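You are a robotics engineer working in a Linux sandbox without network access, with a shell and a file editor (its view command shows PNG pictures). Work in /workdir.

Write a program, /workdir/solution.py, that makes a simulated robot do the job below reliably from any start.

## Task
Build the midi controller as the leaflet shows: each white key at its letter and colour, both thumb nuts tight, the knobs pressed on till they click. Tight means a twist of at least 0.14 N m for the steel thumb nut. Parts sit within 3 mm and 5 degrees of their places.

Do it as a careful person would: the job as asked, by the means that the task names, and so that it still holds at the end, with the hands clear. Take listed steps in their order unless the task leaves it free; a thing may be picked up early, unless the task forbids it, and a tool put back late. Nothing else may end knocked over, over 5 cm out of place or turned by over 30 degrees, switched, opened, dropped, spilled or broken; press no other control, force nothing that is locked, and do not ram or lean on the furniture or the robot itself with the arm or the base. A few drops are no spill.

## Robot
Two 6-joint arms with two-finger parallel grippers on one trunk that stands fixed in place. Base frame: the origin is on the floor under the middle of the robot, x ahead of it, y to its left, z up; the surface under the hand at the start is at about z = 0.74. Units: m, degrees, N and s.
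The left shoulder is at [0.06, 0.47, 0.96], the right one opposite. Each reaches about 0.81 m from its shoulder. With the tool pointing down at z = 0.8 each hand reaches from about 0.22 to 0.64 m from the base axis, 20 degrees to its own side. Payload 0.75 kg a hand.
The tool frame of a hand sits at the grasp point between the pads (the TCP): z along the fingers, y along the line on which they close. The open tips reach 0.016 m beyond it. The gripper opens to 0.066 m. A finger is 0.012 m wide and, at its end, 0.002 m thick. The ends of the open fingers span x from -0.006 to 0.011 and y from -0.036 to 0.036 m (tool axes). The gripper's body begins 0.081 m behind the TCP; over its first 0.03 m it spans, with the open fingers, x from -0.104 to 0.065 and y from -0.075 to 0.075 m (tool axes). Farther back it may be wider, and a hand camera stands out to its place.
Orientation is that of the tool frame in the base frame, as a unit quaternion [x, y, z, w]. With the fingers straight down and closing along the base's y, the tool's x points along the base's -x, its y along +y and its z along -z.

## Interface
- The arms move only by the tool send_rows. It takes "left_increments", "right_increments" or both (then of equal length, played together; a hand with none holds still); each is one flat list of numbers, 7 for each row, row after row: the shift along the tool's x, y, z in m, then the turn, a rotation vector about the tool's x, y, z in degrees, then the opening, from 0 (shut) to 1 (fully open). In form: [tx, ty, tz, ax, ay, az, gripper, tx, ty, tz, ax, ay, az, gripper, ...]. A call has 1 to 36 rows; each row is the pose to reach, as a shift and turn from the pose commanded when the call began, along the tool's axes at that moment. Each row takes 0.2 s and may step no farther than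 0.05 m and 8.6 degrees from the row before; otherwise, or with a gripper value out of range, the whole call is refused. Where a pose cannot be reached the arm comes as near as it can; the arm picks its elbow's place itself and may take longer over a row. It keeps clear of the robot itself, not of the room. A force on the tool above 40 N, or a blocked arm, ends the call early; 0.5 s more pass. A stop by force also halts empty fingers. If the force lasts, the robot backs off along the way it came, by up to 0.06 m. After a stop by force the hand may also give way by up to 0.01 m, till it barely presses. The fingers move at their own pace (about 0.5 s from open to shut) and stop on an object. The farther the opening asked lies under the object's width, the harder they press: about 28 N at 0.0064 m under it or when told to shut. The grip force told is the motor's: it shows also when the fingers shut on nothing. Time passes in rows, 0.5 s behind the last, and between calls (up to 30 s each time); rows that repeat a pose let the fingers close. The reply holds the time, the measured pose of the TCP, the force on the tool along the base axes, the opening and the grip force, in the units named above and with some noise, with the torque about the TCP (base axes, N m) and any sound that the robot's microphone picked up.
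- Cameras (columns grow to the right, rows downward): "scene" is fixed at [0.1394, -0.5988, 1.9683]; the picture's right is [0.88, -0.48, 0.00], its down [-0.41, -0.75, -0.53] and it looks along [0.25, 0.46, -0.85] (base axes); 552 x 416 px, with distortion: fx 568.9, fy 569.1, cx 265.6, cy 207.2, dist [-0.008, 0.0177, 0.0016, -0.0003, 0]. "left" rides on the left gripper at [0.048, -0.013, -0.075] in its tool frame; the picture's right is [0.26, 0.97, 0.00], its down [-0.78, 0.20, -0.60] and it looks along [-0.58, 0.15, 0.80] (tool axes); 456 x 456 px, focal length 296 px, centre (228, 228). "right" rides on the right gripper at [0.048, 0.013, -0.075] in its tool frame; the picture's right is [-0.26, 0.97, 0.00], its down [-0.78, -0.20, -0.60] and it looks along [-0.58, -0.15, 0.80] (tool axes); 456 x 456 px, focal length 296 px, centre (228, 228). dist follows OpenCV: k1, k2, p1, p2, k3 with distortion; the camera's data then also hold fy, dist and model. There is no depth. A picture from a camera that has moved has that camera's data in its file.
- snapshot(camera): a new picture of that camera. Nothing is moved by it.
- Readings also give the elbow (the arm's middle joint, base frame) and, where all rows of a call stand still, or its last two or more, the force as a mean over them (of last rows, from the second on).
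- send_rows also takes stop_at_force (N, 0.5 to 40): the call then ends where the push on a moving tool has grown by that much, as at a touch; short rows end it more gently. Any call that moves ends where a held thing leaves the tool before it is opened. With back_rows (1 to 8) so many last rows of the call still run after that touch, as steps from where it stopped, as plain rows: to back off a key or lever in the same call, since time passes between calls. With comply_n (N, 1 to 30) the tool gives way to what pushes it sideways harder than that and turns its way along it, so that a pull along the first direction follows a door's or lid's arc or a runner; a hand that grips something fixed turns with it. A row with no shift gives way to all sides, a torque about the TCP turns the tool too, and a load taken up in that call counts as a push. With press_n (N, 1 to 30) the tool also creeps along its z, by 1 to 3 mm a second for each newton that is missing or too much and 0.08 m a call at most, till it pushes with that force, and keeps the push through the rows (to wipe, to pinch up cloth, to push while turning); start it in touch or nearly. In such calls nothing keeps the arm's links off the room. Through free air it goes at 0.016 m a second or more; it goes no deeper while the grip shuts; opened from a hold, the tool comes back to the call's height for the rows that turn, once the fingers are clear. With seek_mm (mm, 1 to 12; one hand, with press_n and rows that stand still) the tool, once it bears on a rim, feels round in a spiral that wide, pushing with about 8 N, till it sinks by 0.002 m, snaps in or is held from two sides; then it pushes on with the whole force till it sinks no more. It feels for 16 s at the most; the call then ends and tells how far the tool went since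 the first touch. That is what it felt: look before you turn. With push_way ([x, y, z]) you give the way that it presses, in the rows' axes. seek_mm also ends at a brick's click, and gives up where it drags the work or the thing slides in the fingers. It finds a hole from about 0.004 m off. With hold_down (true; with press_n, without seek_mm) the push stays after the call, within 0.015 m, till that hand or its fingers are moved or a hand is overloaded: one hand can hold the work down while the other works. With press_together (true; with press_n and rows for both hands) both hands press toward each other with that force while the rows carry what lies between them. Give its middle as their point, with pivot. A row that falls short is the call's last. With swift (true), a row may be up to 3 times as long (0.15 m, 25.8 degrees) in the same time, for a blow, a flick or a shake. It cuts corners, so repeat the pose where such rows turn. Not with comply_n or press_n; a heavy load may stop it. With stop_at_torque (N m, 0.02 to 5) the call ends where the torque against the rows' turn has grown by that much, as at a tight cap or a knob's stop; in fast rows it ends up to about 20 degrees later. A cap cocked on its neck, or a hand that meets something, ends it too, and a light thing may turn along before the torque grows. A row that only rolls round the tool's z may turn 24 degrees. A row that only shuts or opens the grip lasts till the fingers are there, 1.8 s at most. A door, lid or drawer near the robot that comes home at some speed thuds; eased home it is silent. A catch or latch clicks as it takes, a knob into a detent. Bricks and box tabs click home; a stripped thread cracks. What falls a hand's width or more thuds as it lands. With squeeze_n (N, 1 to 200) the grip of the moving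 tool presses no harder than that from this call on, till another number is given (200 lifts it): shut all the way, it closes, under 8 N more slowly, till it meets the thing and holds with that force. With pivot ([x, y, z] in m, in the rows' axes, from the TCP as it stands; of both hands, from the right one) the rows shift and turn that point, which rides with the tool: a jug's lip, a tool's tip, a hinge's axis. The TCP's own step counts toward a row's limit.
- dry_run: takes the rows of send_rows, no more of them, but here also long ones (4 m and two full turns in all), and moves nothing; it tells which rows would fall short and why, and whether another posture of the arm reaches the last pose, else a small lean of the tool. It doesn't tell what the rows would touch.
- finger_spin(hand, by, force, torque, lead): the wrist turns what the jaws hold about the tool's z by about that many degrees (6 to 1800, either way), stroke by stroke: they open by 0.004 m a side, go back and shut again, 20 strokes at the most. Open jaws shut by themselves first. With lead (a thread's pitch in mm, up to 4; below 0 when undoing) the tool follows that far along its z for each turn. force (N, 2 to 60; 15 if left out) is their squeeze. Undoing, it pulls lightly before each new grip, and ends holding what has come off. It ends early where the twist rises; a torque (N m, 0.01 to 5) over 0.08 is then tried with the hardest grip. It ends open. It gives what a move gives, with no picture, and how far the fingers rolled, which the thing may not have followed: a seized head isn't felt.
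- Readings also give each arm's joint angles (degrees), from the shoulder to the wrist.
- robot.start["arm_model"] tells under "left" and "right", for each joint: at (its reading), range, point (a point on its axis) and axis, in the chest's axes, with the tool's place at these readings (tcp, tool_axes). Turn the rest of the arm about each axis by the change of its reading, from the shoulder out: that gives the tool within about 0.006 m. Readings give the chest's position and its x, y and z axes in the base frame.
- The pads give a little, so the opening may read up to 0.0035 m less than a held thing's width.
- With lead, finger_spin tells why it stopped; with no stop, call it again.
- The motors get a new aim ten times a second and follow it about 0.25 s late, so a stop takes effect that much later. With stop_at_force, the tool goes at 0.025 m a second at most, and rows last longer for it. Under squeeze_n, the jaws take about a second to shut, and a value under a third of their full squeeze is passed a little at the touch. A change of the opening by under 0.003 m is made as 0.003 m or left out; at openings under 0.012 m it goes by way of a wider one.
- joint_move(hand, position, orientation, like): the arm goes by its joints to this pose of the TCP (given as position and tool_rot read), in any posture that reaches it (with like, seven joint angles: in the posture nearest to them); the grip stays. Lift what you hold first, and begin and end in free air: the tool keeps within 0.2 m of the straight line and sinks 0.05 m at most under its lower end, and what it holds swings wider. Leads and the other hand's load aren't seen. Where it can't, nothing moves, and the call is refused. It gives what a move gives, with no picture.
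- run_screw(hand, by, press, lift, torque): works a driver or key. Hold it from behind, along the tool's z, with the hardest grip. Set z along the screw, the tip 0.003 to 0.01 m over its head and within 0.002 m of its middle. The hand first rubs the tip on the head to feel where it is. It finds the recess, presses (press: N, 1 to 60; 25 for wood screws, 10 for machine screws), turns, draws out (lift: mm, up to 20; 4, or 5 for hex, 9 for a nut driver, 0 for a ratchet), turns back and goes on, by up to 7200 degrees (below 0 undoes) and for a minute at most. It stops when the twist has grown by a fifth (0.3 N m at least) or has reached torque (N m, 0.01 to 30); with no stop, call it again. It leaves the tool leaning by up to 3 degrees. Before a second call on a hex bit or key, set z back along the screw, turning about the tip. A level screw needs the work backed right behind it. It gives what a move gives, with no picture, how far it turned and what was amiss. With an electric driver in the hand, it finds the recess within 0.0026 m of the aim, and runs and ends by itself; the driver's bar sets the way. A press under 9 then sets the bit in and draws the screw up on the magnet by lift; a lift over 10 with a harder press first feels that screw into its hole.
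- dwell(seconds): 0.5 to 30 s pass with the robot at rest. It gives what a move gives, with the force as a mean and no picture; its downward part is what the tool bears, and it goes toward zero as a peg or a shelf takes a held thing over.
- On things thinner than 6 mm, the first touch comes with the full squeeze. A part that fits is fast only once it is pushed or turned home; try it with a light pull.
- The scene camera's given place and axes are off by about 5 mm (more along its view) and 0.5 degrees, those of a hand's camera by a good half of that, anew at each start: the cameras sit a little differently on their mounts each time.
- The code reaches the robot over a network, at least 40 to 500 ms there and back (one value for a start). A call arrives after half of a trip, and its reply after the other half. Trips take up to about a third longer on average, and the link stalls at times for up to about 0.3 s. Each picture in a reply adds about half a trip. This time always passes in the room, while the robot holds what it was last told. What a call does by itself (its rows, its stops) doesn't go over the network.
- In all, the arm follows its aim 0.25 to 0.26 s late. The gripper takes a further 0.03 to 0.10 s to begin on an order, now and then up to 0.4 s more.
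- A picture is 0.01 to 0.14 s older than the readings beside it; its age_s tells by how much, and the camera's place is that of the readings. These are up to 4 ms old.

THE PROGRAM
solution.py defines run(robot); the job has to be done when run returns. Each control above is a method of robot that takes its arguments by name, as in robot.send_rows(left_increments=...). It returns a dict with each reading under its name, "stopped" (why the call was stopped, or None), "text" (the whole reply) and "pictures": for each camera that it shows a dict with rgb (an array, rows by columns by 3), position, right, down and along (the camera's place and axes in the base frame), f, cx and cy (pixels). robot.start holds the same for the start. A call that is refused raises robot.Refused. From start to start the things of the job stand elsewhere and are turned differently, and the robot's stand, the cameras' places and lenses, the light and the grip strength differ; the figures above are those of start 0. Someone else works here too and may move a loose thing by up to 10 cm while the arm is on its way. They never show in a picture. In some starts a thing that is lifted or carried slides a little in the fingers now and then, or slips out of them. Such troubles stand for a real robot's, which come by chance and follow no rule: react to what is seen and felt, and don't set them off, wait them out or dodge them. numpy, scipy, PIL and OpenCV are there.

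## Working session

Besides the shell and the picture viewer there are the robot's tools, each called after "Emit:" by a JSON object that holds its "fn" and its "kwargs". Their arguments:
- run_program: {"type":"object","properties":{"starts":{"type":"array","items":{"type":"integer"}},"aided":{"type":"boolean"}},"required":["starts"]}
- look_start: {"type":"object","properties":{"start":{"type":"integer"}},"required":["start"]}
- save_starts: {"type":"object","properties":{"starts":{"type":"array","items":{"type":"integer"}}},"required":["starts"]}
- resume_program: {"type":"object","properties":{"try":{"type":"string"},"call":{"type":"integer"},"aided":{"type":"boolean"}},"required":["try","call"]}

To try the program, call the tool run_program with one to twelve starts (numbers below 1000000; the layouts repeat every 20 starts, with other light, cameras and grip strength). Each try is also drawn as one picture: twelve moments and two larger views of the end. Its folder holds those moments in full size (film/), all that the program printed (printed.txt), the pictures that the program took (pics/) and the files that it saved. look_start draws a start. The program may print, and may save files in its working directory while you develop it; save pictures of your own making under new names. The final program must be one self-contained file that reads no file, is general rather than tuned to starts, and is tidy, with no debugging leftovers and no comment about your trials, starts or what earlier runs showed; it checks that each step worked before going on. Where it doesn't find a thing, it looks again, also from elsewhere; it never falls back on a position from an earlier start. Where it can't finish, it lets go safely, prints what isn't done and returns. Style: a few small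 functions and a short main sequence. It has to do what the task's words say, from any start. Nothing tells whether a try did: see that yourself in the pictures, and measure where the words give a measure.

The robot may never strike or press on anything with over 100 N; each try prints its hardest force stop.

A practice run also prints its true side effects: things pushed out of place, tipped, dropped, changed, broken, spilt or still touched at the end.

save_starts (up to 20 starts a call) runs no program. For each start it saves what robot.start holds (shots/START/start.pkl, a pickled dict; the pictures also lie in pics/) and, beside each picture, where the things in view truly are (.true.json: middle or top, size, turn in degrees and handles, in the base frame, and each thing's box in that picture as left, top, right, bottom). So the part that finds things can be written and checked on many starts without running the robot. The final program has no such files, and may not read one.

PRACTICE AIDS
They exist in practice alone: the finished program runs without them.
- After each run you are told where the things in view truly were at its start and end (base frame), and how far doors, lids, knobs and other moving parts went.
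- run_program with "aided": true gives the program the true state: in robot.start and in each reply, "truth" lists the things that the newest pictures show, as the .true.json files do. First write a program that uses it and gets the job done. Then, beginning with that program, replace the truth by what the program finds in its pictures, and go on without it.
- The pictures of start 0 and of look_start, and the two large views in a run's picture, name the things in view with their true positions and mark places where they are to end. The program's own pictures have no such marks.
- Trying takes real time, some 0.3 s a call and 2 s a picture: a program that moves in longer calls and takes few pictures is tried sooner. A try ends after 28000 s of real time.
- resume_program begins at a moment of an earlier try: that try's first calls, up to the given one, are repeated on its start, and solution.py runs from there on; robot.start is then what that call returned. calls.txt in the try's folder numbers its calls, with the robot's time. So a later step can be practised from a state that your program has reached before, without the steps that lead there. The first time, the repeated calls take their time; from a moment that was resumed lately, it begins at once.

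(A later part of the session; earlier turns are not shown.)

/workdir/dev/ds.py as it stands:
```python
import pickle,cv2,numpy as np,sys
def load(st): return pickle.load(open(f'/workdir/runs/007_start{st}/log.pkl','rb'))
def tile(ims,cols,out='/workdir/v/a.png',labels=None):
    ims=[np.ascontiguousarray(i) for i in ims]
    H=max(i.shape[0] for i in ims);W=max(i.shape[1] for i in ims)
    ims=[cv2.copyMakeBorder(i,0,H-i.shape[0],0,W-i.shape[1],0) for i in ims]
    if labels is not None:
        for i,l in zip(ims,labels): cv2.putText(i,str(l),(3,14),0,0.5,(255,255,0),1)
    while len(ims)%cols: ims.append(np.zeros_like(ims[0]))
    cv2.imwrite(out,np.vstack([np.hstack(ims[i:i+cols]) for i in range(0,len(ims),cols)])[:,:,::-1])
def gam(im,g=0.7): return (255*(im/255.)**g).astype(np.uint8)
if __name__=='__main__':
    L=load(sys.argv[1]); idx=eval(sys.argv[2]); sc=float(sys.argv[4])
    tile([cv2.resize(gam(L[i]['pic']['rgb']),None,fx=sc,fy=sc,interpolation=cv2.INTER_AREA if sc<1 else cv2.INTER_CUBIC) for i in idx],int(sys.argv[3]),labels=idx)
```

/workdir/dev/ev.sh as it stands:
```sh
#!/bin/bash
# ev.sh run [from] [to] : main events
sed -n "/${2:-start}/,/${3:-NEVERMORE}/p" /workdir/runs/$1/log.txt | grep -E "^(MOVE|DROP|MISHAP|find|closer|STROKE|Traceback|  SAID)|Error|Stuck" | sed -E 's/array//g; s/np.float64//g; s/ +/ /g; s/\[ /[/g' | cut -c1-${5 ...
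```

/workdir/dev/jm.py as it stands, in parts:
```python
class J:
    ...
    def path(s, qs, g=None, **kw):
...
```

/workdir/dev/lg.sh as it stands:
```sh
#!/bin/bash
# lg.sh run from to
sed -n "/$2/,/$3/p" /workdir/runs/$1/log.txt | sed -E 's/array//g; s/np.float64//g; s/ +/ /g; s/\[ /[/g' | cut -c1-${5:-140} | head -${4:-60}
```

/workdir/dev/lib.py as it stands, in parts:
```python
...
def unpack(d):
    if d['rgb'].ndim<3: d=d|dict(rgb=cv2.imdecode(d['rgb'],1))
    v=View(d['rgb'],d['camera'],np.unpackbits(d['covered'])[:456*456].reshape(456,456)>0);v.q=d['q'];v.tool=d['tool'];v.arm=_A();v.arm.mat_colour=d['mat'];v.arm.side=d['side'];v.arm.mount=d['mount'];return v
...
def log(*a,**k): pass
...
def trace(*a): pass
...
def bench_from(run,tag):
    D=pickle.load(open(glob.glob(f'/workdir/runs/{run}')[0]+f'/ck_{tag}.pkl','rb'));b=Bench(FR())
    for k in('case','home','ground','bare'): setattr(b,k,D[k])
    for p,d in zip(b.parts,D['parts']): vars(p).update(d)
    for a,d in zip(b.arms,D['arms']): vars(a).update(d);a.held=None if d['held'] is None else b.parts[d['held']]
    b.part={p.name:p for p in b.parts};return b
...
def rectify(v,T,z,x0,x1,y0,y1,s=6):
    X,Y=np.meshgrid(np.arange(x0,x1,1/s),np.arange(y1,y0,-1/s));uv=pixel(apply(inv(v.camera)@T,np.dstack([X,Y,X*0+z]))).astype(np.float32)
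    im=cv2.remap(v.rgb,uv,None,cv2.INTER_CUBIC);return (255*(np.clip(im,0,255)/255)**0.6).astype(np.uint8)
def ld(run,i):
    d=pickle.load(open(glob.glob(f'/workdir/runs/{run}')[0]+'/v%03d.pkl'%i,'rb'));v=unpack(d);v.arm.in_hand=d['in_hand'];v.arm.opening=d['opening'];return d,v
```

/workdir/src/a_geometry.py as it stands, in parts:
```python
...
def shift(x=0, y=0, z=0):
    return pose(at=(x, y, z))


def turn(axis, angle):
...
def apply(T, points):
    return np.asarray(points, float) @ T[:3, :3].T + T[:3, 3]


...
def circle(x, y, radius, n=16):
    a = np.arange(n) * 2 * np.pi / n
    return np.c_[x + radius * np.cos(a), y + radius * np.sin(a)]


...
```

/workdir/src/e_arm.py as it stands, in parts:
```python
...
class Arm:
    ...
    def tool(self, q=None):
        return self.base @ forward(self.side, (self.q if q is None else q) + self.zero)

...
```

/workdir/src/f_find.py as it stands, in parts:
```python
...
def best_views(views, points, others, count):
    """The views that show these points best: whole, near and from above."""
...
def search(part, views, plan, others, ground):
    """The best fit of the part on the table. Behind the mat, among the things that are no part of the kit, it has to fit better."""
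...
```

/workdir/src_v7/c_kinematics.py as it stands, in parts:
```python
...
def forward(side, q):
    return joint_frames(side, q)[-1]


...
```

```bash
cd /workdir; sed -n '/DROP right/,$p' runs/028_start12/log.txt | grep shot | head -4;  sed -n '/DROP orange/,$p' runs/028_start18/log.txt | grep shot | head -2; sed -n '/DROP G#/,$p' runs/028_start18/log.txt | grep shot | head -12; dev/ev.sh 028_start14 "MOVE left" "NEVER" 14; sed -n '/MOVE left/,$p' runs/028_start14/log.txt | head -24 | cut -c1-170
```

```text
  shot 15 closer right thumb nut
  shot 16 closer right thumb nut
  shot 17 fetch right thumb nut
  shot 18 closer right thumb nut
  shot 47 closer orange knob
  shot 48 closer orange knob
  shot 72 closer G# key
  shot 73 closer G# key
  shot 74 fetch G# key
  shot 75 hand G# key
  shot 76 down G# key
  shot 77 fetch G# key
  shot 78 hand G# key
  shot 79 down G# key
  shot 80 fetch G# key
  shot 81 hand G# key
MOVE left thumb nut left [2.86 0. 5. ] 40 1 seat t 594.8
 SAID 323 ['heard: thud']
MISHAP the fingers missed
find left thumb nut [((0.44), ([296., -148., 749.])), (0.0, None), (0.0, ([546., 142., 798.]))] 1
closer left thumb nut False 0.02 [303.39 -156.62 752.7 ] [-0.41 0.91 -0.04]
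closer left thumb nut False 0.0 [811.09 -491.26 753.51] [-0.07 1. 0. ]
find left thumb nut [((0.3), ([733., -73., 752.])), (0.0, None), (0.0, ([546., 142., 798.]))] 0
closer left thumb nut False 0.0 [733.05 -73.2 752.09] [0.45 -0.89 -0.04]
closer left thumb nut False 0.0 [756.67 486.95 751.67] [-0.58 0.7 -0.41]
find left thumb nut [((0.27), ([734., -71., 752.])), (0.0, None), (0.0, ([546., 142., 798.]))] 0
closer left thumb nut False 0.0 [733.69 -70.72 751.85] [0.38 -0.92 -0.02]
Traceback (most recent call last):
<run_path>.Stuck: the left thumb nut is not to be found
MOVE left thumb nut left [2.86 0.   5.  ] 40 1 seat t 594.8
  part left thumb nut 0.98 0.98 39 [-1.67 -0.29  0.54 -0.39 -0.01  0.  ]
  shot 20 fetch left thumb nut
  SAID 323 ['heard: thud']
settle 1 [-0.24  0.55 -0.46 -0.26  0.59 -0.37]
  grip 0.0 [-1.1  -1.25  1.09 -0.02  0.15 -0.26]
MISHAP the fingers missed
  case 0.89 610 (array([ 0.26,  0.01,  0.2 , -0.03, -0.  ,  0.01]), np.float64(0.1))
  seat left thumb nut 0.0 0.0 0 [0. 0. 0.]
find left thumb nut [(np.float64(0.44), array([ 296., -148.,  749.])), (0.0, None), (0.0, array([546., 142., 798.]))] 1
closer left thumb nut False 0.02 [ 303.39 -156.62  752.7 ] [-0.41  0.91 -0.04]
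  shot 21 closer left thumb nut
  shot 22 closer left thumb nut
spot left thumb nut 0.51 (array([ 811.08, -491.19,  754.57]), array([-0.07,  0.99, -0.13]))
spot left thumb nut 0.51 (array([ 811.08, -491.19,  754.57]), array([-0.07,  0.99, -0.13]))
closer left thumb nut False 0.0 [ 811.09 -491.26  753.51] [-0.07  1.    0.  ]
  case 0.89 613 (array([-0.19, -0.12, -0.11,  0.01,  0.01,  0.01]), np.float64(-0.0))
  seat left thumb nut 0.0 0.0 0 [0. 0. 0.]
find left thumb nut [(np.float64(0.3), array([733., -73., 752.])), (0.0, None), (0.0, array([546., 142., 798.]))] 0
closer left thumb nut False 0.0 [733.05 -73.2  752.09] [ 0.45 -0.89 -0.04]
spot left thumb nut 0.35 (array([756.67, 486.95, 751.67]), array([-0.58,  0.7 , -0.41]))
spot left thumb nut 0.35 (array([756.67, 486.95, 751.67]), array([-0.58,  0.7 , -0.41]))
closer left thumb nut False 0.0 [756.67 486.95 751.67] [-0.58  0.7  -0.41]
  case 0.89 614 (array([ 0.09,  0.  ,  0.02,  0.  , -0.  ,  0.01]), np.float64(-0.0))
```

```bash
cd /workdir; cat > dev/sh2.py <<'E'
import sys,cv2,numpy as np,glob
# sh2.py run:i,j run:k ...
fs=[]
for a in sys.argv[1:]:
    r,l=a.split(':');fs+=[f'/workdir/runs/{r}/'+('s%03d.jpg'%int(i) if i.isdigit() else i) for i in l.split(',')]
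n=len(fs);c=1 if n==1 else 2 if n<=4 else 3 if n<=9 else 4;sz=min(684,1500//c)
ims=[cv2.resize(cv2.imread(f),(sz,sz),interpolation=cv2.INTER_AREA) for f in fs]
while len(ims)%c: ims.append(np.zeros_like(ims[0]))
cv2.imwrite('/workdir/v/a.png',np.vstack([np.hstack(ims[i:i+c]) for i in range(0,len(ims),c)]))
E
python3 dev/sh2.py 028_start12:15,16,17 028_start18:47,48,75,78,81 028_start14:20
```

```text
(no output)
```

View /workdir/v/a.png

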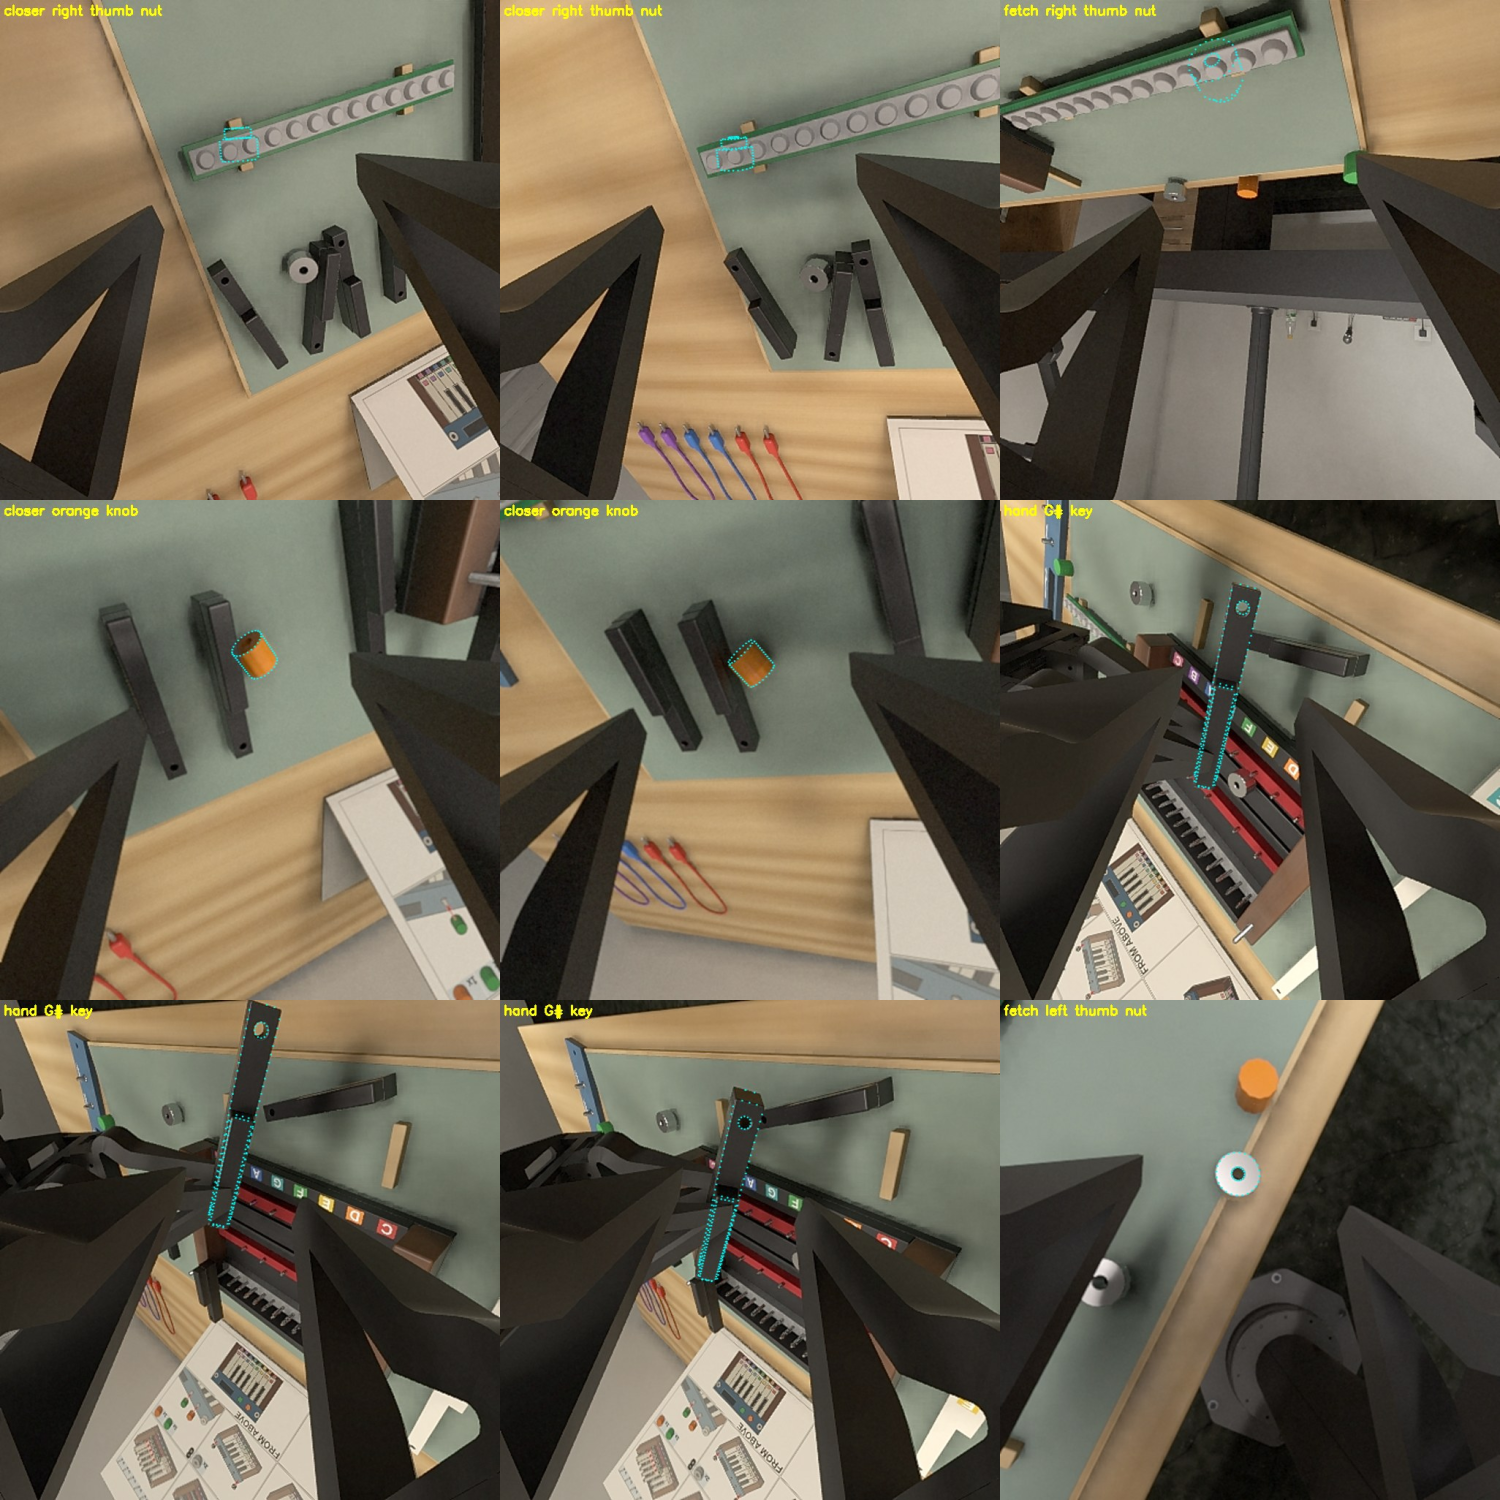

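```bash
cd /workdir; sed -n 318,328p runs/028_start14/calls.txt | cut -c1-260; cat > /tmp/a.py <<'E'
from lib import *
import json
for st in range(20):
    fs=glob.glob(f'/workdir/shots/{st}/**/*scene*.true.json',recursive=True)
    j=json.load(open(fs[0]));j=j if isinstance(j,list) else j.get('things',j)
    print(st,[(t['name'][:9],[int(1000*x) for x in t['centre']],t['tilt']) for t in j if ('nut' in t['name'] or 'knob' in t['name']) and 'centre' in t],[ (t['name'],t.get('centre') or t.get('top'),t['size']) for t in j if 'mat' in t['name'] or 'table' in t['name']])
d,v=ld('028_start14',20);print([t for t in d['truth'] if 'nut' in t['name']]);print(d['items'])
D=pickle.load(open('/workdir/runs/028_start14/trace.pkl','rb'))
b=bench_from('028_start14','survey');a=b.arms[0]
for t in D:
    if 319<=t['n']<=330 and t['side']=='left':
        T=a.tool(t['q']);print(t['n'],t['call'],t['t'],apply(T,(2.4,0,16.5)),T[:3,2],t['F'],round(t['w'],1))
E
dev/py /tmp/a.py
```

```text
318 625.9 s send_rows
319 626.0 s snapshot
320 627.6 s send_rows
321 628.5 s joint_move
322 629.4 s joint_move
323 630.3 s joint_move
324 631.2 s joint_move
325 632.0 s joint_move
326 633.5 s send_rows
327 634.9 s send_rows
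328 635.9 s send_rows
0 [('steel thu', [459, -129, 757], 0)] []
1 [('steel thu', [377, -112, 757], 0)] []
2 [('steel thu', [250, -251, 750], 90)] []
3 [('steel thu', [399, -220, 757], 0)] []
4 [('steel thu', [425, -173, 757], 0)] []
5 [('steel thu', [325, -123, 757], 0)] []
6 [('steel thu', [406, -208, 757], 0)] []
7 [('steel thu', [375, -223, 757], 0)] []
8 [('steel thu', [294, -243, 750], 90)] []
9 [('steel thu', [305, -177, 757], 0)] []
10 [('steel thu', [425, -123, 757], 0)] []
11 [('steel thu', [400, -134, 757], 0)] []
12 [('steel thu', [371, -137, 757], 0)] []
13 [('steel thu', [394, -233, 757], 0)] []
14 [('steel thu', [348, -119, 757], 0)] []
15 [('steel thu', [359, -223, 757], 0)] []
16 [('steel thu', [283, -175, 757], 0)] []
17 [('steel thu', [311, -278, 757], 0)] []
18 [('steel thu', [375, -223, 757], 0)] []
19 [('steel thu', [277, -268, 757], 0)] []
[{'name': 'steel thumb nut', 'centre': [0.347, -0.119, 0.757], 'size': [0.021, 0.021, 0.016], 'yaw': 87.0, 'tilt': 0, 'foot_top_z': [0.749, 0.765]}]
[array([[   0.95,   -0.32,   -0.  ,  343.31],
       [   0.32,    0.95,    0.01, -218.08],
       [   0.  ,   -0.01,    1.  ,  749.14],
       [   0.  ,    0.  ,    0.  ,    1.  ]])]
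319 snapshot None [ 335.99 -199.1   810.88] [ 0.2  -0.6  -0.78] [-1.2  4.3  1.8] 66.0
320 send_rows 627.6 [ 342.58 -216.59  783.95] [ 0.21 -0.59 -0.78] [-4.3 12.5  1.8] 27.0
321 joint_move 628.5 [ 336.99 -222.41  783.23] [ 0.21 -0.61 -0.77] [-2.3  6.6  2.1] 27.0
322 joint_move 629.4 [ 343.34 -219.5   771.28] [ 0.21 -0.6  -0.77] [-1.   5.3  2.5] 27.0
323 joint_move 630.3 [ 338.43 -222.75  782.51] [ 0.21 -0.61 -0.77] [  5.9 -12.8  -4. ] 27.0
324 joint_move 631.2 [ 344.   -220.15  772.94] [ 0.21 -0.61 -0.76] [-3.1  6.9  2.2] 27.0
325 joint_move 632.0 [ 345.04 -219.07  755.42] [ 0.22 -0.6  -0.77] [-3.9 11.2  2.8] 27.0
326 send_rows 633.5 [ 345.4  -220.19  755.84] [ 0.22 -0.61 -0.76] [-5.1 12.1  3.2] 0.0
327 send_rows 634.9 [ 345.4  -220.56  755.92] [ 0.22 -0.61 -0.76] [0.  1.3 1.7] 27.0
328 send_rows 635.9 [ 343.97 -219.48  785.27] [ 0.21 -0.6  -0.77] [  5.4 -12.1  -4.2] 27.0
329 send_rows 637.4 [ 343.7  -217.39  810.59] [ 0.21 -0.59 -0.78] [ 0.3 -1.5 -3.6] 27.0
330 send_rows 641.2 [442.59 -35.54 897.31] [ 0.09 -0.3  -0.95] [ 5.2 -6.8 -1.4] 66.0
```

```bash
cd /workdir; cat > /tmp/a.py <<'E'
from lib import *
d,v=ld('028_start14',20);T=d['items'][0]
W=shift(*T[:3,3])@turn('z',90)
ims=[]
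S=pickle.load(open('/workdir/runs/028_start14/survey0.pkl','rb'));vs=[unpack(x) for x in S['views']]
b=bench_from('028_start14','survey');p=b.part['left thumb nut'];print(p.T[:3,3])
for vv in [v]+best_views(vs,apply(T,p.inside),[],3):
    im=np.ascontiguousarray(rectify(vv,W,0,-50,50,-50,50,6));cv2.circle(im,(300,300),42,(255,0,0),1);ims.append(im)
cv2.imwrite('/workdir/v/a.png',np.vstack([np.hstack(ims[:2]),np.hstack(ims[2:4])])[...,::-1])
E
dev/py /tmp/a.py; cat runs/028_start14/printed.txt | tail -30
```

```text
[ 344.81 -217.27  748.6 ]
DROP A# key lift
A# key: injected
  ok A# key 35
DROP right thumb nut up
right thumb nut: injected
  ok right thumb nut 29
DROP C# key way
C# key: injected
  ok C# key 33
DROP green knob lift
green knob: injected
  ok green knob 31
DROP D# key up
D# key: injected
  ok D# key 31
left thumb nut: the fingers missed
  FAILED left thumb nut Stuck('the left thumb nut is not to be found')
DROP F# key lift
F# key: injected
  ok F# key 35
DROP orange knob up
orange knob: injected
  ok orange knob 30
DROP G# key way
G# key: injected
G# key: it found no way there; nothing moved
G# key: it found no way there; nothing moved
G# key: it found no way there; nothing moved
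  ok G# key 166Traceback (most recent call last):
  File "/tmp/a.py", line 9, in <module>
    cv2.imwrite('/workdir/v/a.png',np.vstack([np.hstack(ims[:2]),np.hstack(ims[2:4])])[...,::-1])
                                   ~~~~~~~~~^^^^^^^^^^^^^^^^^^^^^^^^^^^^^^^^^^^^^^^^^^
    return _nx.concatenate(arrs, 0, dtype=dtype, casting=casting)
           ~~~~~~~~~~~~~~~^^^^^^^^^^^^^^^^^^^^^^^^^^^^^^^^^^^^^^^
ValueError: all the input array dimensions except for the concatenation axis must match exactly, but along dimension 1, the array at index 0 has size 1200 and the array at index 1 has size 600
```

View /workdir/v/a.png

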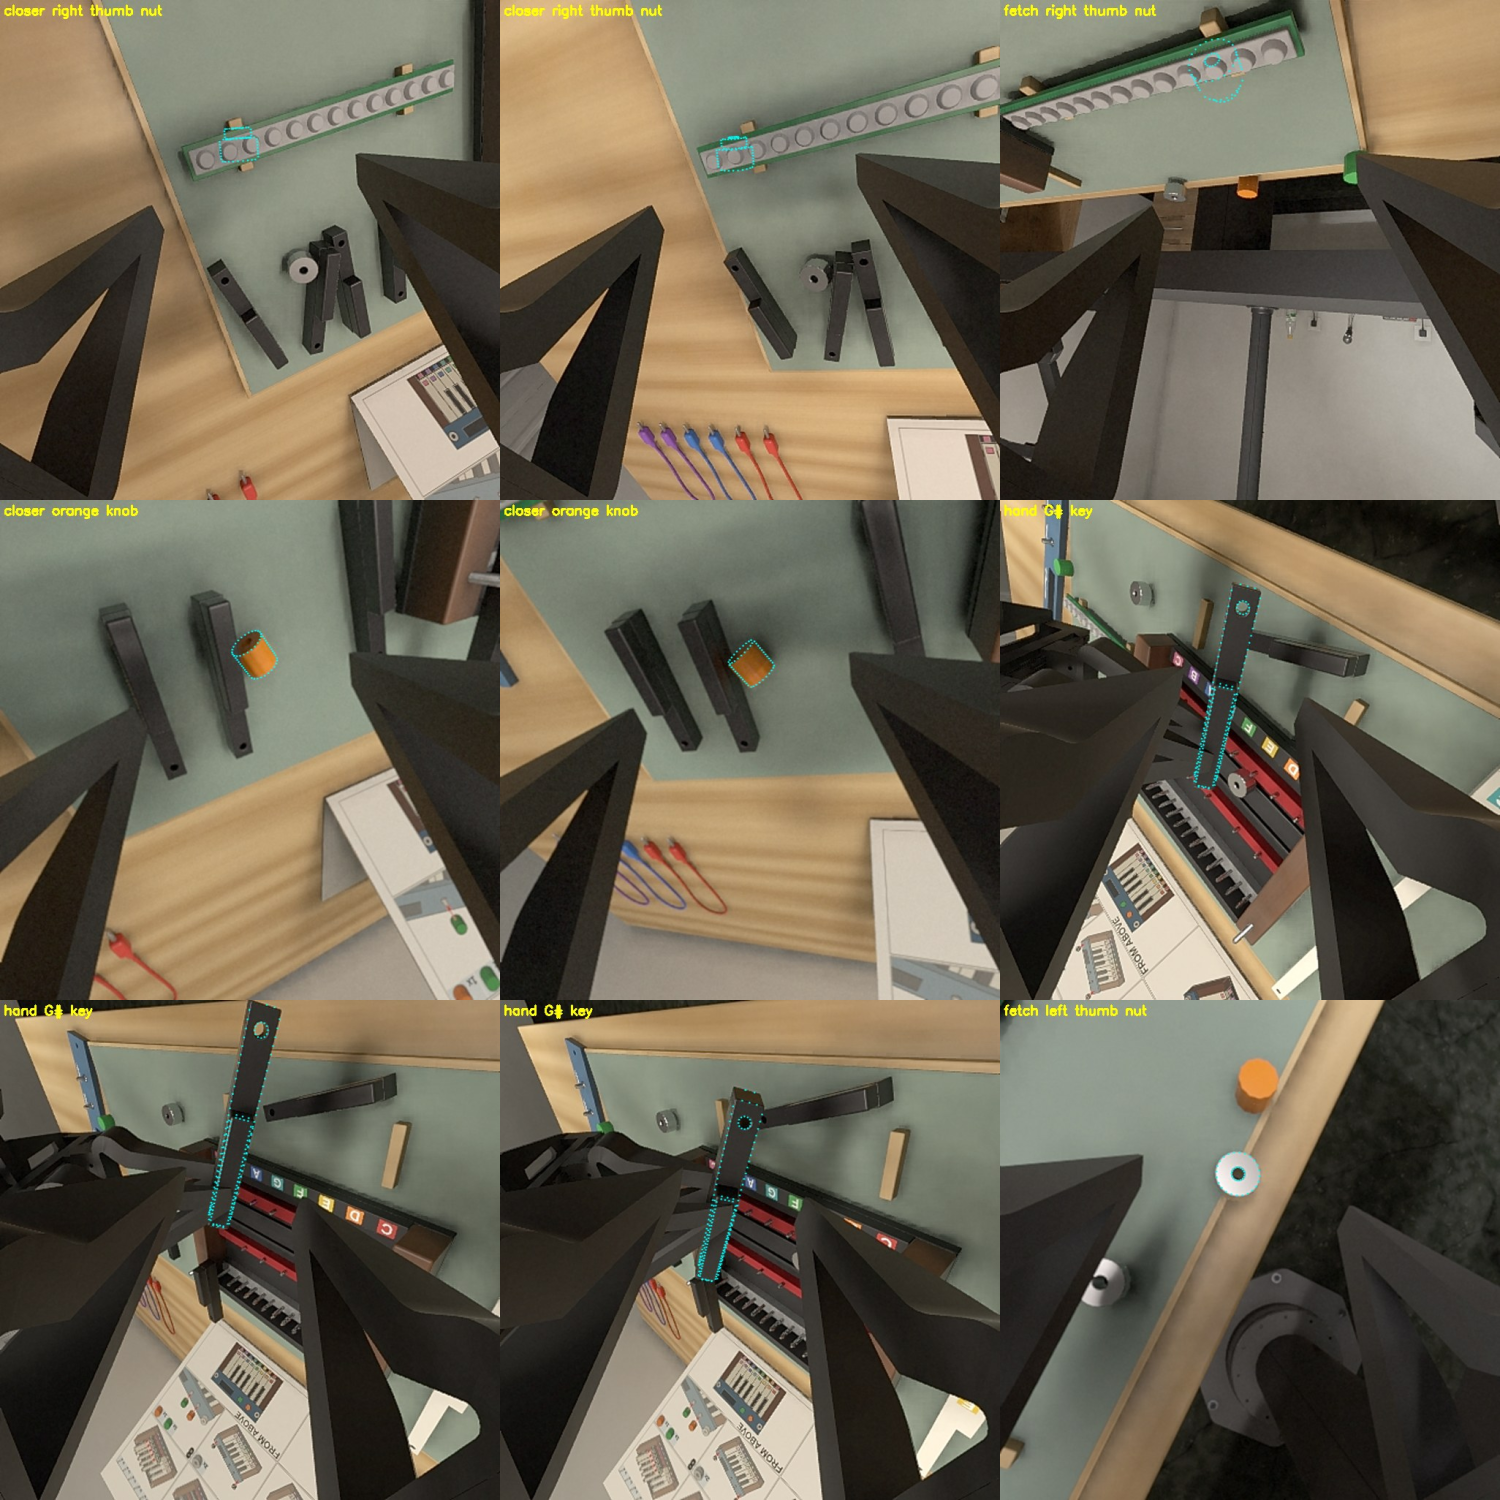

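```bash
cd /workdir; for r in runs/027_* runs/028_*; do grep -nE "MISHAP" $r/log.txt | grep -vE "injected|found no way|no way to bring" | sed "s|^|$(basename $r) |" | cut -c1-150; done | awk '{k=$1; $2=""; c[$0]++} END{for(x in c) print c[x],x}' | sort -k2,2 | head -70
```

```text
1 027_start20  the C# key is not where it was
1 027_start20  the high C key is not where it was
1 027_start21  stopped in row 4 (right hand): the held thing left the tool; the commanded pose is now the measured one
1 027_start22  stopped (right hand): the held thing left the tool; the commanded pose is now the measured one
9 027_start22  the fingers missed
10 027_start23  the A# key is not where it was
1 027_start24  the C# key is not where it was put
1 027_start24  the fingers missed
8 027_start24  the C# key is not where it was
10 027_start25  the F# key is not where it was
10 027_start26  the C# key is not where it was
1 027_start27  the C# key does not go down
1 027_start28  the C# key is not where it was
1 027_start28  the C# key is not where it was put
6 027_start28  the C# key does not go down
1 027_start35  stopped in row 6 (right hand): the held thing left the tool; the commanded pose is now the measured one
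9 027_start35  the fingers missed
1 028_start0  the high C key is not where it was
1 028_start10  stopped in row 4 (left hand): the held thing left the tool; the commanded pose is now the measured one
1 028_start10  the G# key does not seem to sit right
1 028_start10  the fingers missed
3 028_start11  the fingers missed
1 028_start12  the C# key is not where it was put
1 028_start12  the D# key is not where it was put
10 028_start12  the fingers missed
2 028_start12  the right thumb nut is not where it was
1 028_start14  the fingers missed
1 028_start16  stopped in row 5 (left hand): the held thing left the tool; the commanded pose is now the measured one
2 028_start16  the fingers missed
1 028_start17  stopped in row 1 (right hand): the force on the tool passed its limit at 40 N (the readings are from after the stop); the comma
2 028_start17  the fingers missed
3 028_start18  the fingers missed
1 028_start19  stopped in row 5 (right hand): the held thing left the tool; the commanded pose is now the measured one
114 028_start19  1.0757575757575757 is not a number from 0 to 1
1 028_start5  the left thumb nut is not where it was
1 028_start5  the orange knob is no longer in the fingers
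1 028_start5  the right thumb nut is not where it was
10 028_start5  the fingers missed
4 028_start5  the orange knob does not seem to sit right
1 028_start8  the fingers missed
2 028_start8  the green knob does not seem to sit right
1 028_start9  the D key is not held as it seemed
10 028_start9  the fingers missed
5 028_start9  the E key does not go down
```

```bash
cd /workdir; dev/ev.sh 028_start5 "DROP control rail hover" NEVER 30; echo; dev/ev.sh 028_start19 "DROP control" NEVER 10; echo; dev/lg.sh 028_start10 "MOVE G# key" NEVER 60 150 | grep -v "^ case\|shot"
```

```text
DROP control rail hover [528.39 48.14 824.79] 148
MISHAP injected
find control rail [(0.0, None), ((0.69), ([511., 48., 801.])), ((0.12), ([532., 43., 797.]))] 3
closer control rail False 0.86 [512.03 47.28 800.49] [-0.48 0.01 0.88]
MOVE control rail left [-30 0 2] 24 1 seat t 344.8
MISHAP the fingers missed
find control rail [(0.0, None), ((0.79), ([518., 45., 802.])), ((0.15), ([532., 44., 787.]))] 3
closer control rail False 0.84 [518.02 45.29 802.25] [-0.56 0.02 0.83]
MOVE control rail left [15 0 2] 30 1 seat t 398.6
MISHAP the fingers missed
find control rail [((0.91), ([578., 50., 749.])), ((0.19), ([544., 18., 812.])), ((0.01), ([531., 43., 787.]))] 2
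closer control rail False 0.07 [560.95 50.92 771.89] [1. 0.02 -0.09]
MISHAP there is no way to bring the control rail to its place
find control rail [((0.93), ([578., 50., 749.])), ((0.93), ([578., 50., 749.])), ((0.01), ([532., 43., 788.]))] 2
closer control rail False 0.1 [565.66 49.18 769.81] [0.99 0. -0.11]
closer control rail False 0.06 [571.38 49.53 765.89] [0.99 0.05 -0.09]
MISHAP there is no way to bring the control rail to its place
find control rail [((0.91), ([578., 50., 749.])), ((0.91), ([578., 50., 749.])), ((0.01), ([531., 44., 787.]))] 2
closer control rail False 0.08 [562.16 48.65 771.54] [1. 0.02 -0.09]
closer control rail False 0.09 [563.03 46.92 771.01] [1. -0.02 -0.09]
Traceback (most recent call last):
<run_path>.Stuck: the control rail is not to be found
MOVE left thumb nut left [2.14 0. 5. ] 30 1 seat t 720.8
MISHAP the left thumb nut is not where it was
find left thumb nut [((1.13), ([295., -209., 748.])), (0.0, None), (0.0, ([535., 150., 798.]))] 3
closer left thumb nut False 1.07 [294.49 -207.56 748.84] [0.02 -0.03 1. ]
MOVE left thumb nut right [0. 0. 5.] 0 1 (([364., -4., 749.]), 0) t 758.7
DROP left thumb nut case [293.17 -211.08 832.48] 377
MISHAP injected

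DROP control rail up [322.25 -73.5 811.25] 147
MISHAP injected
find control rail [((0.78), ([322., -74., 757.])), ((0.78), ([322., -74., 757.])), ((0.0), ([537., -64., 792.]))] 1
closer control rail False 0.79 [322.13 -73.7 757.43] [0.01 0. 1. ]
MOVE control rail right [30 0 2] -18 1 seat t 317.9
DROP control rail hover [533.39 -64.72 827.38] 172
MISHAP injected
find control rail [(0.0, None), ((0.44), ([515., -57., 805.])), ((0.19), ([537., -64., 791.]))] 2
closer control rail False 0.87 [515.02 -62.14 802.18] [0.2 0.01 -0.98]
MOVE control rail right [0. 0. -6.5] 20 0 hand t 363.2

MOVE G# key right [-20. 0. 17.5] 42 0 (([444., -84., 749.]), -30) t 1969.4
 part G# key 0.55 0.55 85 [0.37 0.01 0.85 -0.24 -0.31 -0.33]
settle 2 [-0.08 0.25 1.28 -0.07 0.25 1.31]
 grip 10.1 [0.64 0.58 1.7 -0.02 -0.13 0.18]
 held 0.64 26 [0.89 -0.01 -0.29 0.01 -1.8 -0.03] w 10.1
settle 0 [-0.83 -0.45 -1.96 -0.76 -0.49 -1.95]
 part G# key 0.58 0.58 98 [-1.08 -0.79 0.66 0.11 1.14 -0.4 ]
MOVE G# key left [-20. 0. 17.5] 42 1 seat t 1962.4
 part G# key 0.92 0.92 154 [-1.54 0.47 0.68 1.09 -0.58 -0.21]
settle 0 [-0.54 1. -1.09 -0.51 0.98 -1.07]
 grip 9.7 [-1.96 -1.1 0.66 0.14 -0.46 -0.29]
 held 0.86 87 [0.58 -0.1 0.42 -0.37 0.43 0.11] w 9.7
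 miss [-3.57 3.09 15.55 -3.58 3.21 15.34]
settle 1 [0.34 0.07 0.41 0.32 0.29 0.48]
 held 0.84 87 [0.6 -0.11 0.41 -0.24 0.51 0.08] w 9.7
 miss [0.53 0.86 0.03 0.54 0.82 0.01]
settle 2 [-0.11 -0.01 0.04 -0.1 -0.07 0.22]
 sink [0.88 1.18 1.3 0.87 1.2 1.07] [-4.4 5.8 3.8]
 sink [0.95 -1.14 6.11 0.94 -1.05 5.52] [-8. 11.4 7.2]
 held 0.68 76 [2.97 -0.04 -0.82 -0.74 3.44 0.19] w 10.1
 end [3. -1.58 11.85 3.06 -1.01 7.73] drop 0.8145539514071061
 held 0.76 84 [-0.52 -0.2 0.07 -0.25 2.11 -0.02] w 10.1
 miss [-2.32 2.47 19.03 -2.32 2.81 17.02]
settle 1 [0.06 0.51 0.53 0.06 0.57 0.28]
 held 0.73 82 [-0.37 -0.17 -0.22 -0.35 0.85 0.02] w 10.1
 miss [-0.26 1.03 -0.96 -0.25 1.09 0.29]
settle 2 [0.16 -0.08 -0.47 0.18 -0.32 -0.33]
 sink [0.56 1.39 -1.14 0.58 1.2 -0.98] [-0.9 0. 2.1]
 sink [1.17 0.21 6.07 1.2 -0.12 5.72] [-2.6 2. 6.4]
 held 0.65 69 [-0.11 -0.04 -0.16 -0.44 1.67 0.1 ] w 10.1
 end [1.71 -0.01 7.12 1.74 -0.2 5.78] drop 2.773116243511595
 seat G# key 0.29 0.29 131 [0.3 0.53 3.53 0.3 0.5 4.15]
MISHAP the G# key does not seem to sit right
 seat G# key 0.42 0.42 73 [0. 0.02 0.7 0.05 0.16 -1.87]
find G# key [(0.0, None), ((0.74), ([552., 35., 783.])), ((0.42), ([553., 33., 768.]))] 3
 seat G# key 0.51 0.51 214 [-0.05 2.16 7.58 0.01 2.15 4.83]
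closer G# key False 0.82 [557.91 32.2 781.24] [-0.24 0.27 0.93]
MOVE G# key left [-3. 0. 17.5] 42 0 seat t 2107.2
CHECKPOINT end 1138 cpu 212
```

```bash
cd /workdir; cat > /tmp/a.py <<'E'
from lib import *
import re
for r in sorted(glob.glob('/workdir/runs/0*_start*')):
    if not os.path.exists(r+'/log.txt'): continue
    L=open(r+'/log.txt').read().split('\n')
    for i,l in enumerate(L):
        if 'SAID' in l and 'left the tool' in l or 'no longer in the' in l and 'MISHAP' in l:
            mv=[x for x in L[:i] if x.startswith('MOVE')][-1:]
            print(os.path.basename(r),l[:110]);print('    ',[m[:70] for m in mv], '| prev:',L[i-1][:50])
            m=re.search(r'SAID (\d+)',l)
            if m and os.path.exists(r+'/trace.pkl'):
                n=int(m.group(1));D=pickle.load(open(r+'/trace.pkl','rb'));side='left' if '(left' in l else 'right'
                for t in D:
                    if n-3<=t['n']<=n and t['side']==side and t['kind']=='reply': print('       ',t['n'],t['call'],t['t'],apply(forward(side,t['q']),(2.4,0,16.5)).round(),round(t['w'],1))
E
dev/py /tmp/a.py
```

```text
024_start1   SAID 145 ['stopped in row 11 (right hand): the held thing left the tool; the commanded pose is now the measu
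     ['MOVE contact strip right (20, 0, 1.3) -30 1 None t 227.8'] | prev:   grip 18.8 [ 0.1  -0.42 -0.55 -0.04  0.16 -0.5 ]
        142 joint_move 278.9 [ 443. -218.  753.] 27.0
        143 send_rows 280.3 [ 444. -218.  754.] 18.8
        144 send_rows 281.9 [ 444. -219.  786.] 18.8
        145 send_rows 285.3 [463.  15. 829.] 0.0
024_start11   SAID 451 ['stopped in row 6 (left hand): the held thing left the tool; the commanded pose is now the measure
     ['MOVE left thumb nut left (0, 0, 5) 10 0 None t 415.4'] | prev:   at [ 0.2  -0.51  9.73]
        448 send_rows 743.0 [540. 152. 805.] 18.1
        449 send_rows 744.8 [537. 152. 805.] 17.4
        450 send_rows 746.6 [536. 157. 805.] 11.2
        451 send_rows 748.8 [542. 166. 806.] 0.0
024_start11   SAID 466 ['stopped in row 6 (left hand): the held thing left the tool; the commanded pose is now the measure
     ['MOVE left thumb nut left (0, 0, 5) 10 0 None t 415.4'] | prev:   at [-1.03 -0.35  5.96]
        463 joint_move 772.8 [558. 154. 801.] 27.7
        464 send_rows 774.2 [557. 153. 801.] 18.5
        465 send_rows 776.0 [554. 150. 801.] 18.7
        466 send_rows 778.5 [544. 142. 802.] 0.0
024_start11   SAID 691 ['stopped in row 6 (right hand): the held thing left the tool; the commanded pose is now the measur
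     ['MOVE right thumb nut right (0, 0, 5) 25 0 None t 220.8'] | prev:   at [ 1.44 -0.76  6.89]
        688 joint_move 1148.6 [551. -56. 805.] 27.8
        689 send_rows 1149.8 [552. -56. 805.] 18.4
        690 send_rows 1151.6 [551. -60. 806.] 18.5
        691 send_rows 1153.9 [550. -61. 802.] 0.0
024_start11   SAID 705 ['stopped in row 6 (right hand): the held thing left the tool; the commanded pose is now the measur
     ['MOVE right thumb nut right (0, 0, 5) 25 0 None t 220.8'] | prev:   at [ 0.6   0.21 14.24]
        702 send_rows 1175.3 [561. -53. 806.] 28.1
        703 joint_move 1176.1 [563. -51. 813.] 28.1
        704 send_rows 1177.6 [563. -51. 813.] 18.7
        705 send_rows 1179.7 [564. -48. 819.] 0.0
024_start3   SAID 161 ['stopped in row 5 (right hand): the held thing left the tool; the commanded pose is now the measur
     ['MOVE left thumb nut right (0, 0, 5) 45 0 None t 268.8'] | prev:   grip 19.6 [ 0.14  1.27 -0.51 -0.03  0.12  0.08]
        158 joint_move 280.0 [ 358. -272.  774.] 27.0
        159 joint_move 280.9 [ 358. -271.  759.] 27.0
        160 send_rows 282.7 [ 359. -271.  760.] 19.6
        161 send_rows 284.9 [ 359. -270.  794.] 0.0
024_start3   SAID 363 ['stopped in row 6 (right hand): the held thing left the tool; the commanded pose is now the measur
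     ['MOVE right thumb nut right (0, 0, 5) 10 0 None t 303.0'] | prev:   at [ 0.41 -0.64  9.86]
        360 joint_move 641.9 [ 536. -188.  807.] 28.3
        361 send_rows 643.5 [ 536. -189.  807.] 19.4
        362 send_rows 645.3 [ 534. -187.  807.] 18.7
        363 send_rows 647.8 [ 528. -177.  808.] 0.0
024_start3   SAID 382 ['stopped in row 6 (right hand): the held thing left the tool; the commanded pose is now the measur
     ['MOVE right thumb nut right (0, 0, 5) 10 0 None t 303.0'] | prev:   at [1.21 0.04 8.37]
        379 send_rows 681.3 [ 541. -198.  806.] 19.1
        380 send_rows 683.1 [ 538. -202.  806.] 17.4
        381 send_rows 684.9 [ 538. -203.  807.] 9.1
        382 send_rows 686.9 [ 535. -200.  807.] 0.0
024_start5   SAID 622 ['stopped in row 5 (left hand): the held thing left the tool; the commanded pose is now the measure
     ['MOVE F# key left (-3, 0, 17.5) 12 1 None t 759.3'] | prev:   grip 10.0 [ 0.26  1.22  0.86  0.11  0.06 -0.07]
        619 joint_move 872.0 [365.  38. 784.] 17.0
        620 joint_move 872.8 [365.  38. 768.] 17.0
        621 send_rows 874.2 [365.  38. 767.] 10.0
        622 send_rows 876.4 [364.  40. 800.] 0.0
027_start21   SAID 171 ['stopped in row 4 (right hand): the held thing left the tool; the commanded pose is now the measur
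     ['MOVE contact strip right [20.   0.   1.3] -30 1 seat t 248.1'] | prev:   grip 18.9 [-0.37 -1.18 -1.2   0.31  0.09 -0.1 ]
        168 joint_move 298.2 [ 444. -218.  754.] 26.9
        169 send_rows 299.5 [ 444. -218.  754.] 18.9
        170 send_rows 301.1 [ 444. -218.  787.] 18.9
        171 send_rows 302.9 [ 457. -180.  821.] 0.0
027_start22   SAID 222 ['stopped (right hand): the held thing left the tool; the commanded pose is now the measured one']
     ['MOVE E key right [-60.    0.    9.5] 36 1 seat t 277.0'] | prev:   shot 17 hover E key
        219 joint_move 405.4 [416. -75. 807.] 21.3
        220 joint_move 406.3 [417. -76. 816.] 21.3
        221 joint_move 407.3 [415. -75. 806.] 21.3
        222 joint_move 408.7 [411. -71. 818.] 0.0
027_start35   SAID 290 ['stopped in row 6 (right hand): the held thing left the tool; the commanded pose is now the measur
     ['MOVE G key right [-48.    0.    9.5] 30 0 seat t 273.9'] | prev:   grip 21.2 [-0.64  0.61  0.38 -0.22  0.    0.13]
        287 joint_move 471.4 [307.  95. 756.] 28.8
        288 send_rows 472.8 [307.  95. 756.] 21.2
        289 send_rows 474.6 [306.  94. 786.] 21.2
        290 send_rows 476.7 [360.  53. 831.] 0.0
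028_start10   SAID 302 ['stopped in row 4 (left hand): the held thing left the tool; the commanded pose is now the measure
     ['MOVE D key left [-12.    0.    9.5] 18 1 seat t 597.8'] | prev:   grip 11.9 [ 0.02 -0.11 -0.28 -0.03  0.06  0.02]
        299 joint_move 615.1 [443. 259. 759.] 20.2
        300 send_rows 616.8 [443. 259. 759.] 11.9
        301 send_rows 618.6 [441. 260. 792.] 11.9
        302 send_rows 620.7 [452. 245. 844.] 0.0
028_start16   SAID 504 ['stopped in row 5 (left hand): the held thing left the tool; the commanded pose is now the measure
     ['MOVE F key left [-48.    0.    9.5] 12 1 seat t 931.8'] | prev:   grip 21.4 [-0.84  0.64  0.08 -0.33 -0.2   0.11]
        501 joint_move 949.0 [343. 437. 749.] 29.1
        502 send_rows 950.4 [342. 436. 749.] 21.4
        503 send_rows 952.1 [341. 436. 783.] 21.4
        504 send_rows 954.3 [391. 395. 857.] 0.0
028_start19   SAID 119 ['stopped in row 5 (right hand): the held thing left the tool; the commanded pose is now the measur
     ['MOVE control rail right [15  0  2] -24 1 seat t 229.9'] | prev:   grip 45.3 [-0.12 -0.39  0.05  0.13 -0.22  0.4 ]
        116 joint_move 242.3 [315. -68. 778.] 52.9
        117 joint_move 243.1 [315. -68. 762.] 52.9
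        118 send_rows 244.5 [315. -68. 761.] 45.3
        119 send_rows 247.1 [315. -69. 796.] 0.0
028_start5 MISHAP the orange knob is no longer in the fingers
     ['MOVE orange knob left [3.57 0.   5.  ] 50 0 seat t 1767.5'] | prev:   grip 21.5 [ 0.67 -2.38 -2.1  -0.13 -0.22  0.26]
```

```bash
cd /workdir; for s in 5 8 10 11 16 17; do echo "== $s"; grep -B9 "MISHAP the fingers missed" runs/028_start$s/log.txt | grep -E "^closer|MOVE|  part|handover|  grip|fetch" | sed -E 's/array//g; s/np.float64//g; s/ +/ /g; s/\[ /[/g' | cut -c1-120 | head -14; done; grep -B12 -A3 "40 N" runs/028_start17/log.txt | sed -E 's/ +/ /g' | cut -c1-200 | head -24
```

```text
== 5
closer control rail False 0.86 [512.03 47.28 800.49] [-0.48 0.01 0.88]
MOVE control rail left [-30 0 2] 24 1 seat t 344.8
 part control rail 0.81 0.81 178 [0.12 -0.51 -0.11 -0.73 -0.18 0.03]
 shot 7 fetch control rail
 grip 32.9 [4.36 -8.64 -4.83 1.13 0.7 -0.21]
closer control rail False 0.84 [518.02 45.29 802.25] [-0.56 0.02 0.83]
MOVE control rail left [15 0 2] 30 1 seat t 398.6
 part control rail 0.83 0.83 273 [0.09 0.08 -0.33 -0.91 0.04 -0.02]
 shot 10 fetch control rail
 grip 9.6 [-2.97 -20.75 -4.24 2.43 0.04 -0.21]
closer right thumb nut False 0.41 [549.5 -106.51 778.72] [0.05 -0.01 -1. ]
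MOVE right thumb nut right [1. -0. -13.] -40 0 (([310.34, -54.34, 759. ]), -45) t 926.0
 part right thumb nut 0.44 0.47 31 [-2.37 -5.11 0.57 -0.06 0. -0. ]
 shot 35 fetch right thumb nut
== 8
 part C# key 0.82 0.82 90 [-2.19 0.61 -0.16 2.53 0.6 0.27]
 shot 20 fetch C# key
 grip 24.1 [0.26 1. -0.12 -0.05 -0.12 0.19]
 handover 0.42 53 [0.3 -3.43 -1.03 -0.16 0.17 -3.05]
 grip 0.0 [-2.29 0.63 -1.81 -0.04 -0.15 -0.45]
== 10
closer G key False 0.96 [438.42 210.45 749.04] [0. 0. 1.]
MOVE G key left [-35. 0. 9.5] 30 1 seat t 1023.1
 part G key 0.99 0.99 135 [0.25 -0.22 0.35 -0.14 -0.1 -0.01]
 shot 49 fetch G key
 grip 0.0 [0.35 1.68 -0.22 -0.5 0.06 0. ]
== 11
MOVE A key left [-48. 0. 9.5] 18 1 seat t 1231.3
 part A key 0.99 0.99 110 [-0.28 0.63 0.24 -0.11 0.06 -0.07]
 shot 73 fetch A key
 grip 0.0 [0.59 -1.46 -0.07 0.5 0.17 -0.13]
 part high C key 0.96 0.96 51 [0.41 0.91 1.04 -0.86 -0.28 -0.09]
 shot 97 fetch high C key
 grip 14.4 [0.95 0.94 2.03 0.07 -0.24 -0.11]
 handover 0.72 82 [0.28 -1.48 -0.6 -0.2 -0.15 0.68]
 grip 0.0 [-0.6 -1.68 -1.2 0.2 -0.08 0.28]
 part high C key 0.91 0.91 74 [-0.14 -0.24 -0.38 0.1 0.05 -0.83]
 shot 100 fetch high C key
 grip 14.3 [0.91 0.57 0.42 0.17 -0.09 -0.02]
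 handover 0.65 69 [1.33 -1.22 -1.03 0.07 -0.35 0.77]
 grip 0.0 [-1.29 -1.32 -0.85 0.3 -0.17 -0.2 ]
== 16
 part C key 0.79 0.79 75 [-1.66 -4.3 0.3 1.89 -0.23 -1.87]
 shot 15 fetch C key
 grip 11.8 [3.15 -3.97 1.17 0.28 0.03 0.4 ]
 handover 0.43 86 [0.83 2.82 4.34 0.12 -3.32 0.53]
 grip 13.9 [1.37 0.74 0.29 0.33 0.08 -0.34]
 part C key 0.5 0.62 51 [3.24 -2.65 0.28 0.54 0.61 2.09]
MOVE C key left [41.94 -7.5 1.35] 0 1 hand t 520.1
 part C key 0.41 0.53 62 [-1.21 -1.74 0.2 0.18 -0.05 -0.33]
 shot 18 fetch C key
 grip 0.0 [-2.91 1.9 -5.86 -0. -0.65 -0.4 ]
== 17
MOVE C key left [-35. 0. 9.5] 18 1 seat t 92.7
 part C key 0.99 0.99 117 [0.12 -0.11 0.25 -0.09 -0.12 -0.02]
 shot 9 fetch C key
 grip 0.0 [0.64 -0.53 1.03 -0. -0.02 -0.2 ]
closer A# key False 0.44 [231.19 -690.31 766.15] [-0. -0.03 -1. ]
MOVE A# key right [-28.08 -0. -14. ] -40 0 hand t 1429.0
 part A# key 0.71 0.72 59 [-0.54 2.05 0.25 -3.62 -0.13 0.03]
 shot 103 fetch A# key
 grip 0.0 [-0.85 0.5 0.22 0.14 -0.07 0.27]
 grip 0.0 [-0.85 0.5 0.22 0.14 -0.07 0.27]
MISHAP the fingers missed
 case 0.77 1586 (array([ 0.29, 0.04, -0. , -0.06, 0. , 0.01]), np.float64(0.4))
 seat A# key 0.0 0.4 76 [-0.12 0.68 4.41 -0.11 0.71 2.87]
find A# key [(np.float64(0.48), array([ 300., -718., 746.])), (np.float64(0.38), array([ 233., -700., 742.])), (np.float64(0.0), array([487., -95., 772.]))] 1
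closer A# key False 0.5 [ 302.02 -718.05 745.67] [ 0.07 0.95 -0.3 ]
 shot 104 closer A# key
 shot 105 closer A# key
MOVE A# key right [ 0. -12.35 -2.8 ] 0 1 hand t 1476.9
 part A# key 0.54 0.59 66 [-0.83 -0.87 -0.35 0.61 1.29 1.69]
 shot 106 fetch A# key
settle 0 [-0.21 0.02 -0.07 -0.25 0.03 0. ]
 SAID 875 ['stopped in row 1 (right hand): the force on the tool passed its limit at 40 N (the readings are from after the stop); the commanded pose is now the measured one']
MISHAP stopped in row 1 (right hand): the force on the tool passed its limit at 40 N (the readings are from after the stop); the commanded pose is now the measured one
 case 0.77 1601 (array([-0.48, 0.09, -0.07, 0.01, 0.05, 0.01]), np.float64(0.3))
 seat A# key 0.0 0.43 76 [-0.1 0.66 5.27 -0.08 0.67 3.36]
find A# key [(np.float64(0.53), array([ 167., -571., 746.])), (np.float64(0.35), array([ 309., -701., 734.])), (np.float64(0.0), array([486., -95., 773.]))] 1
```

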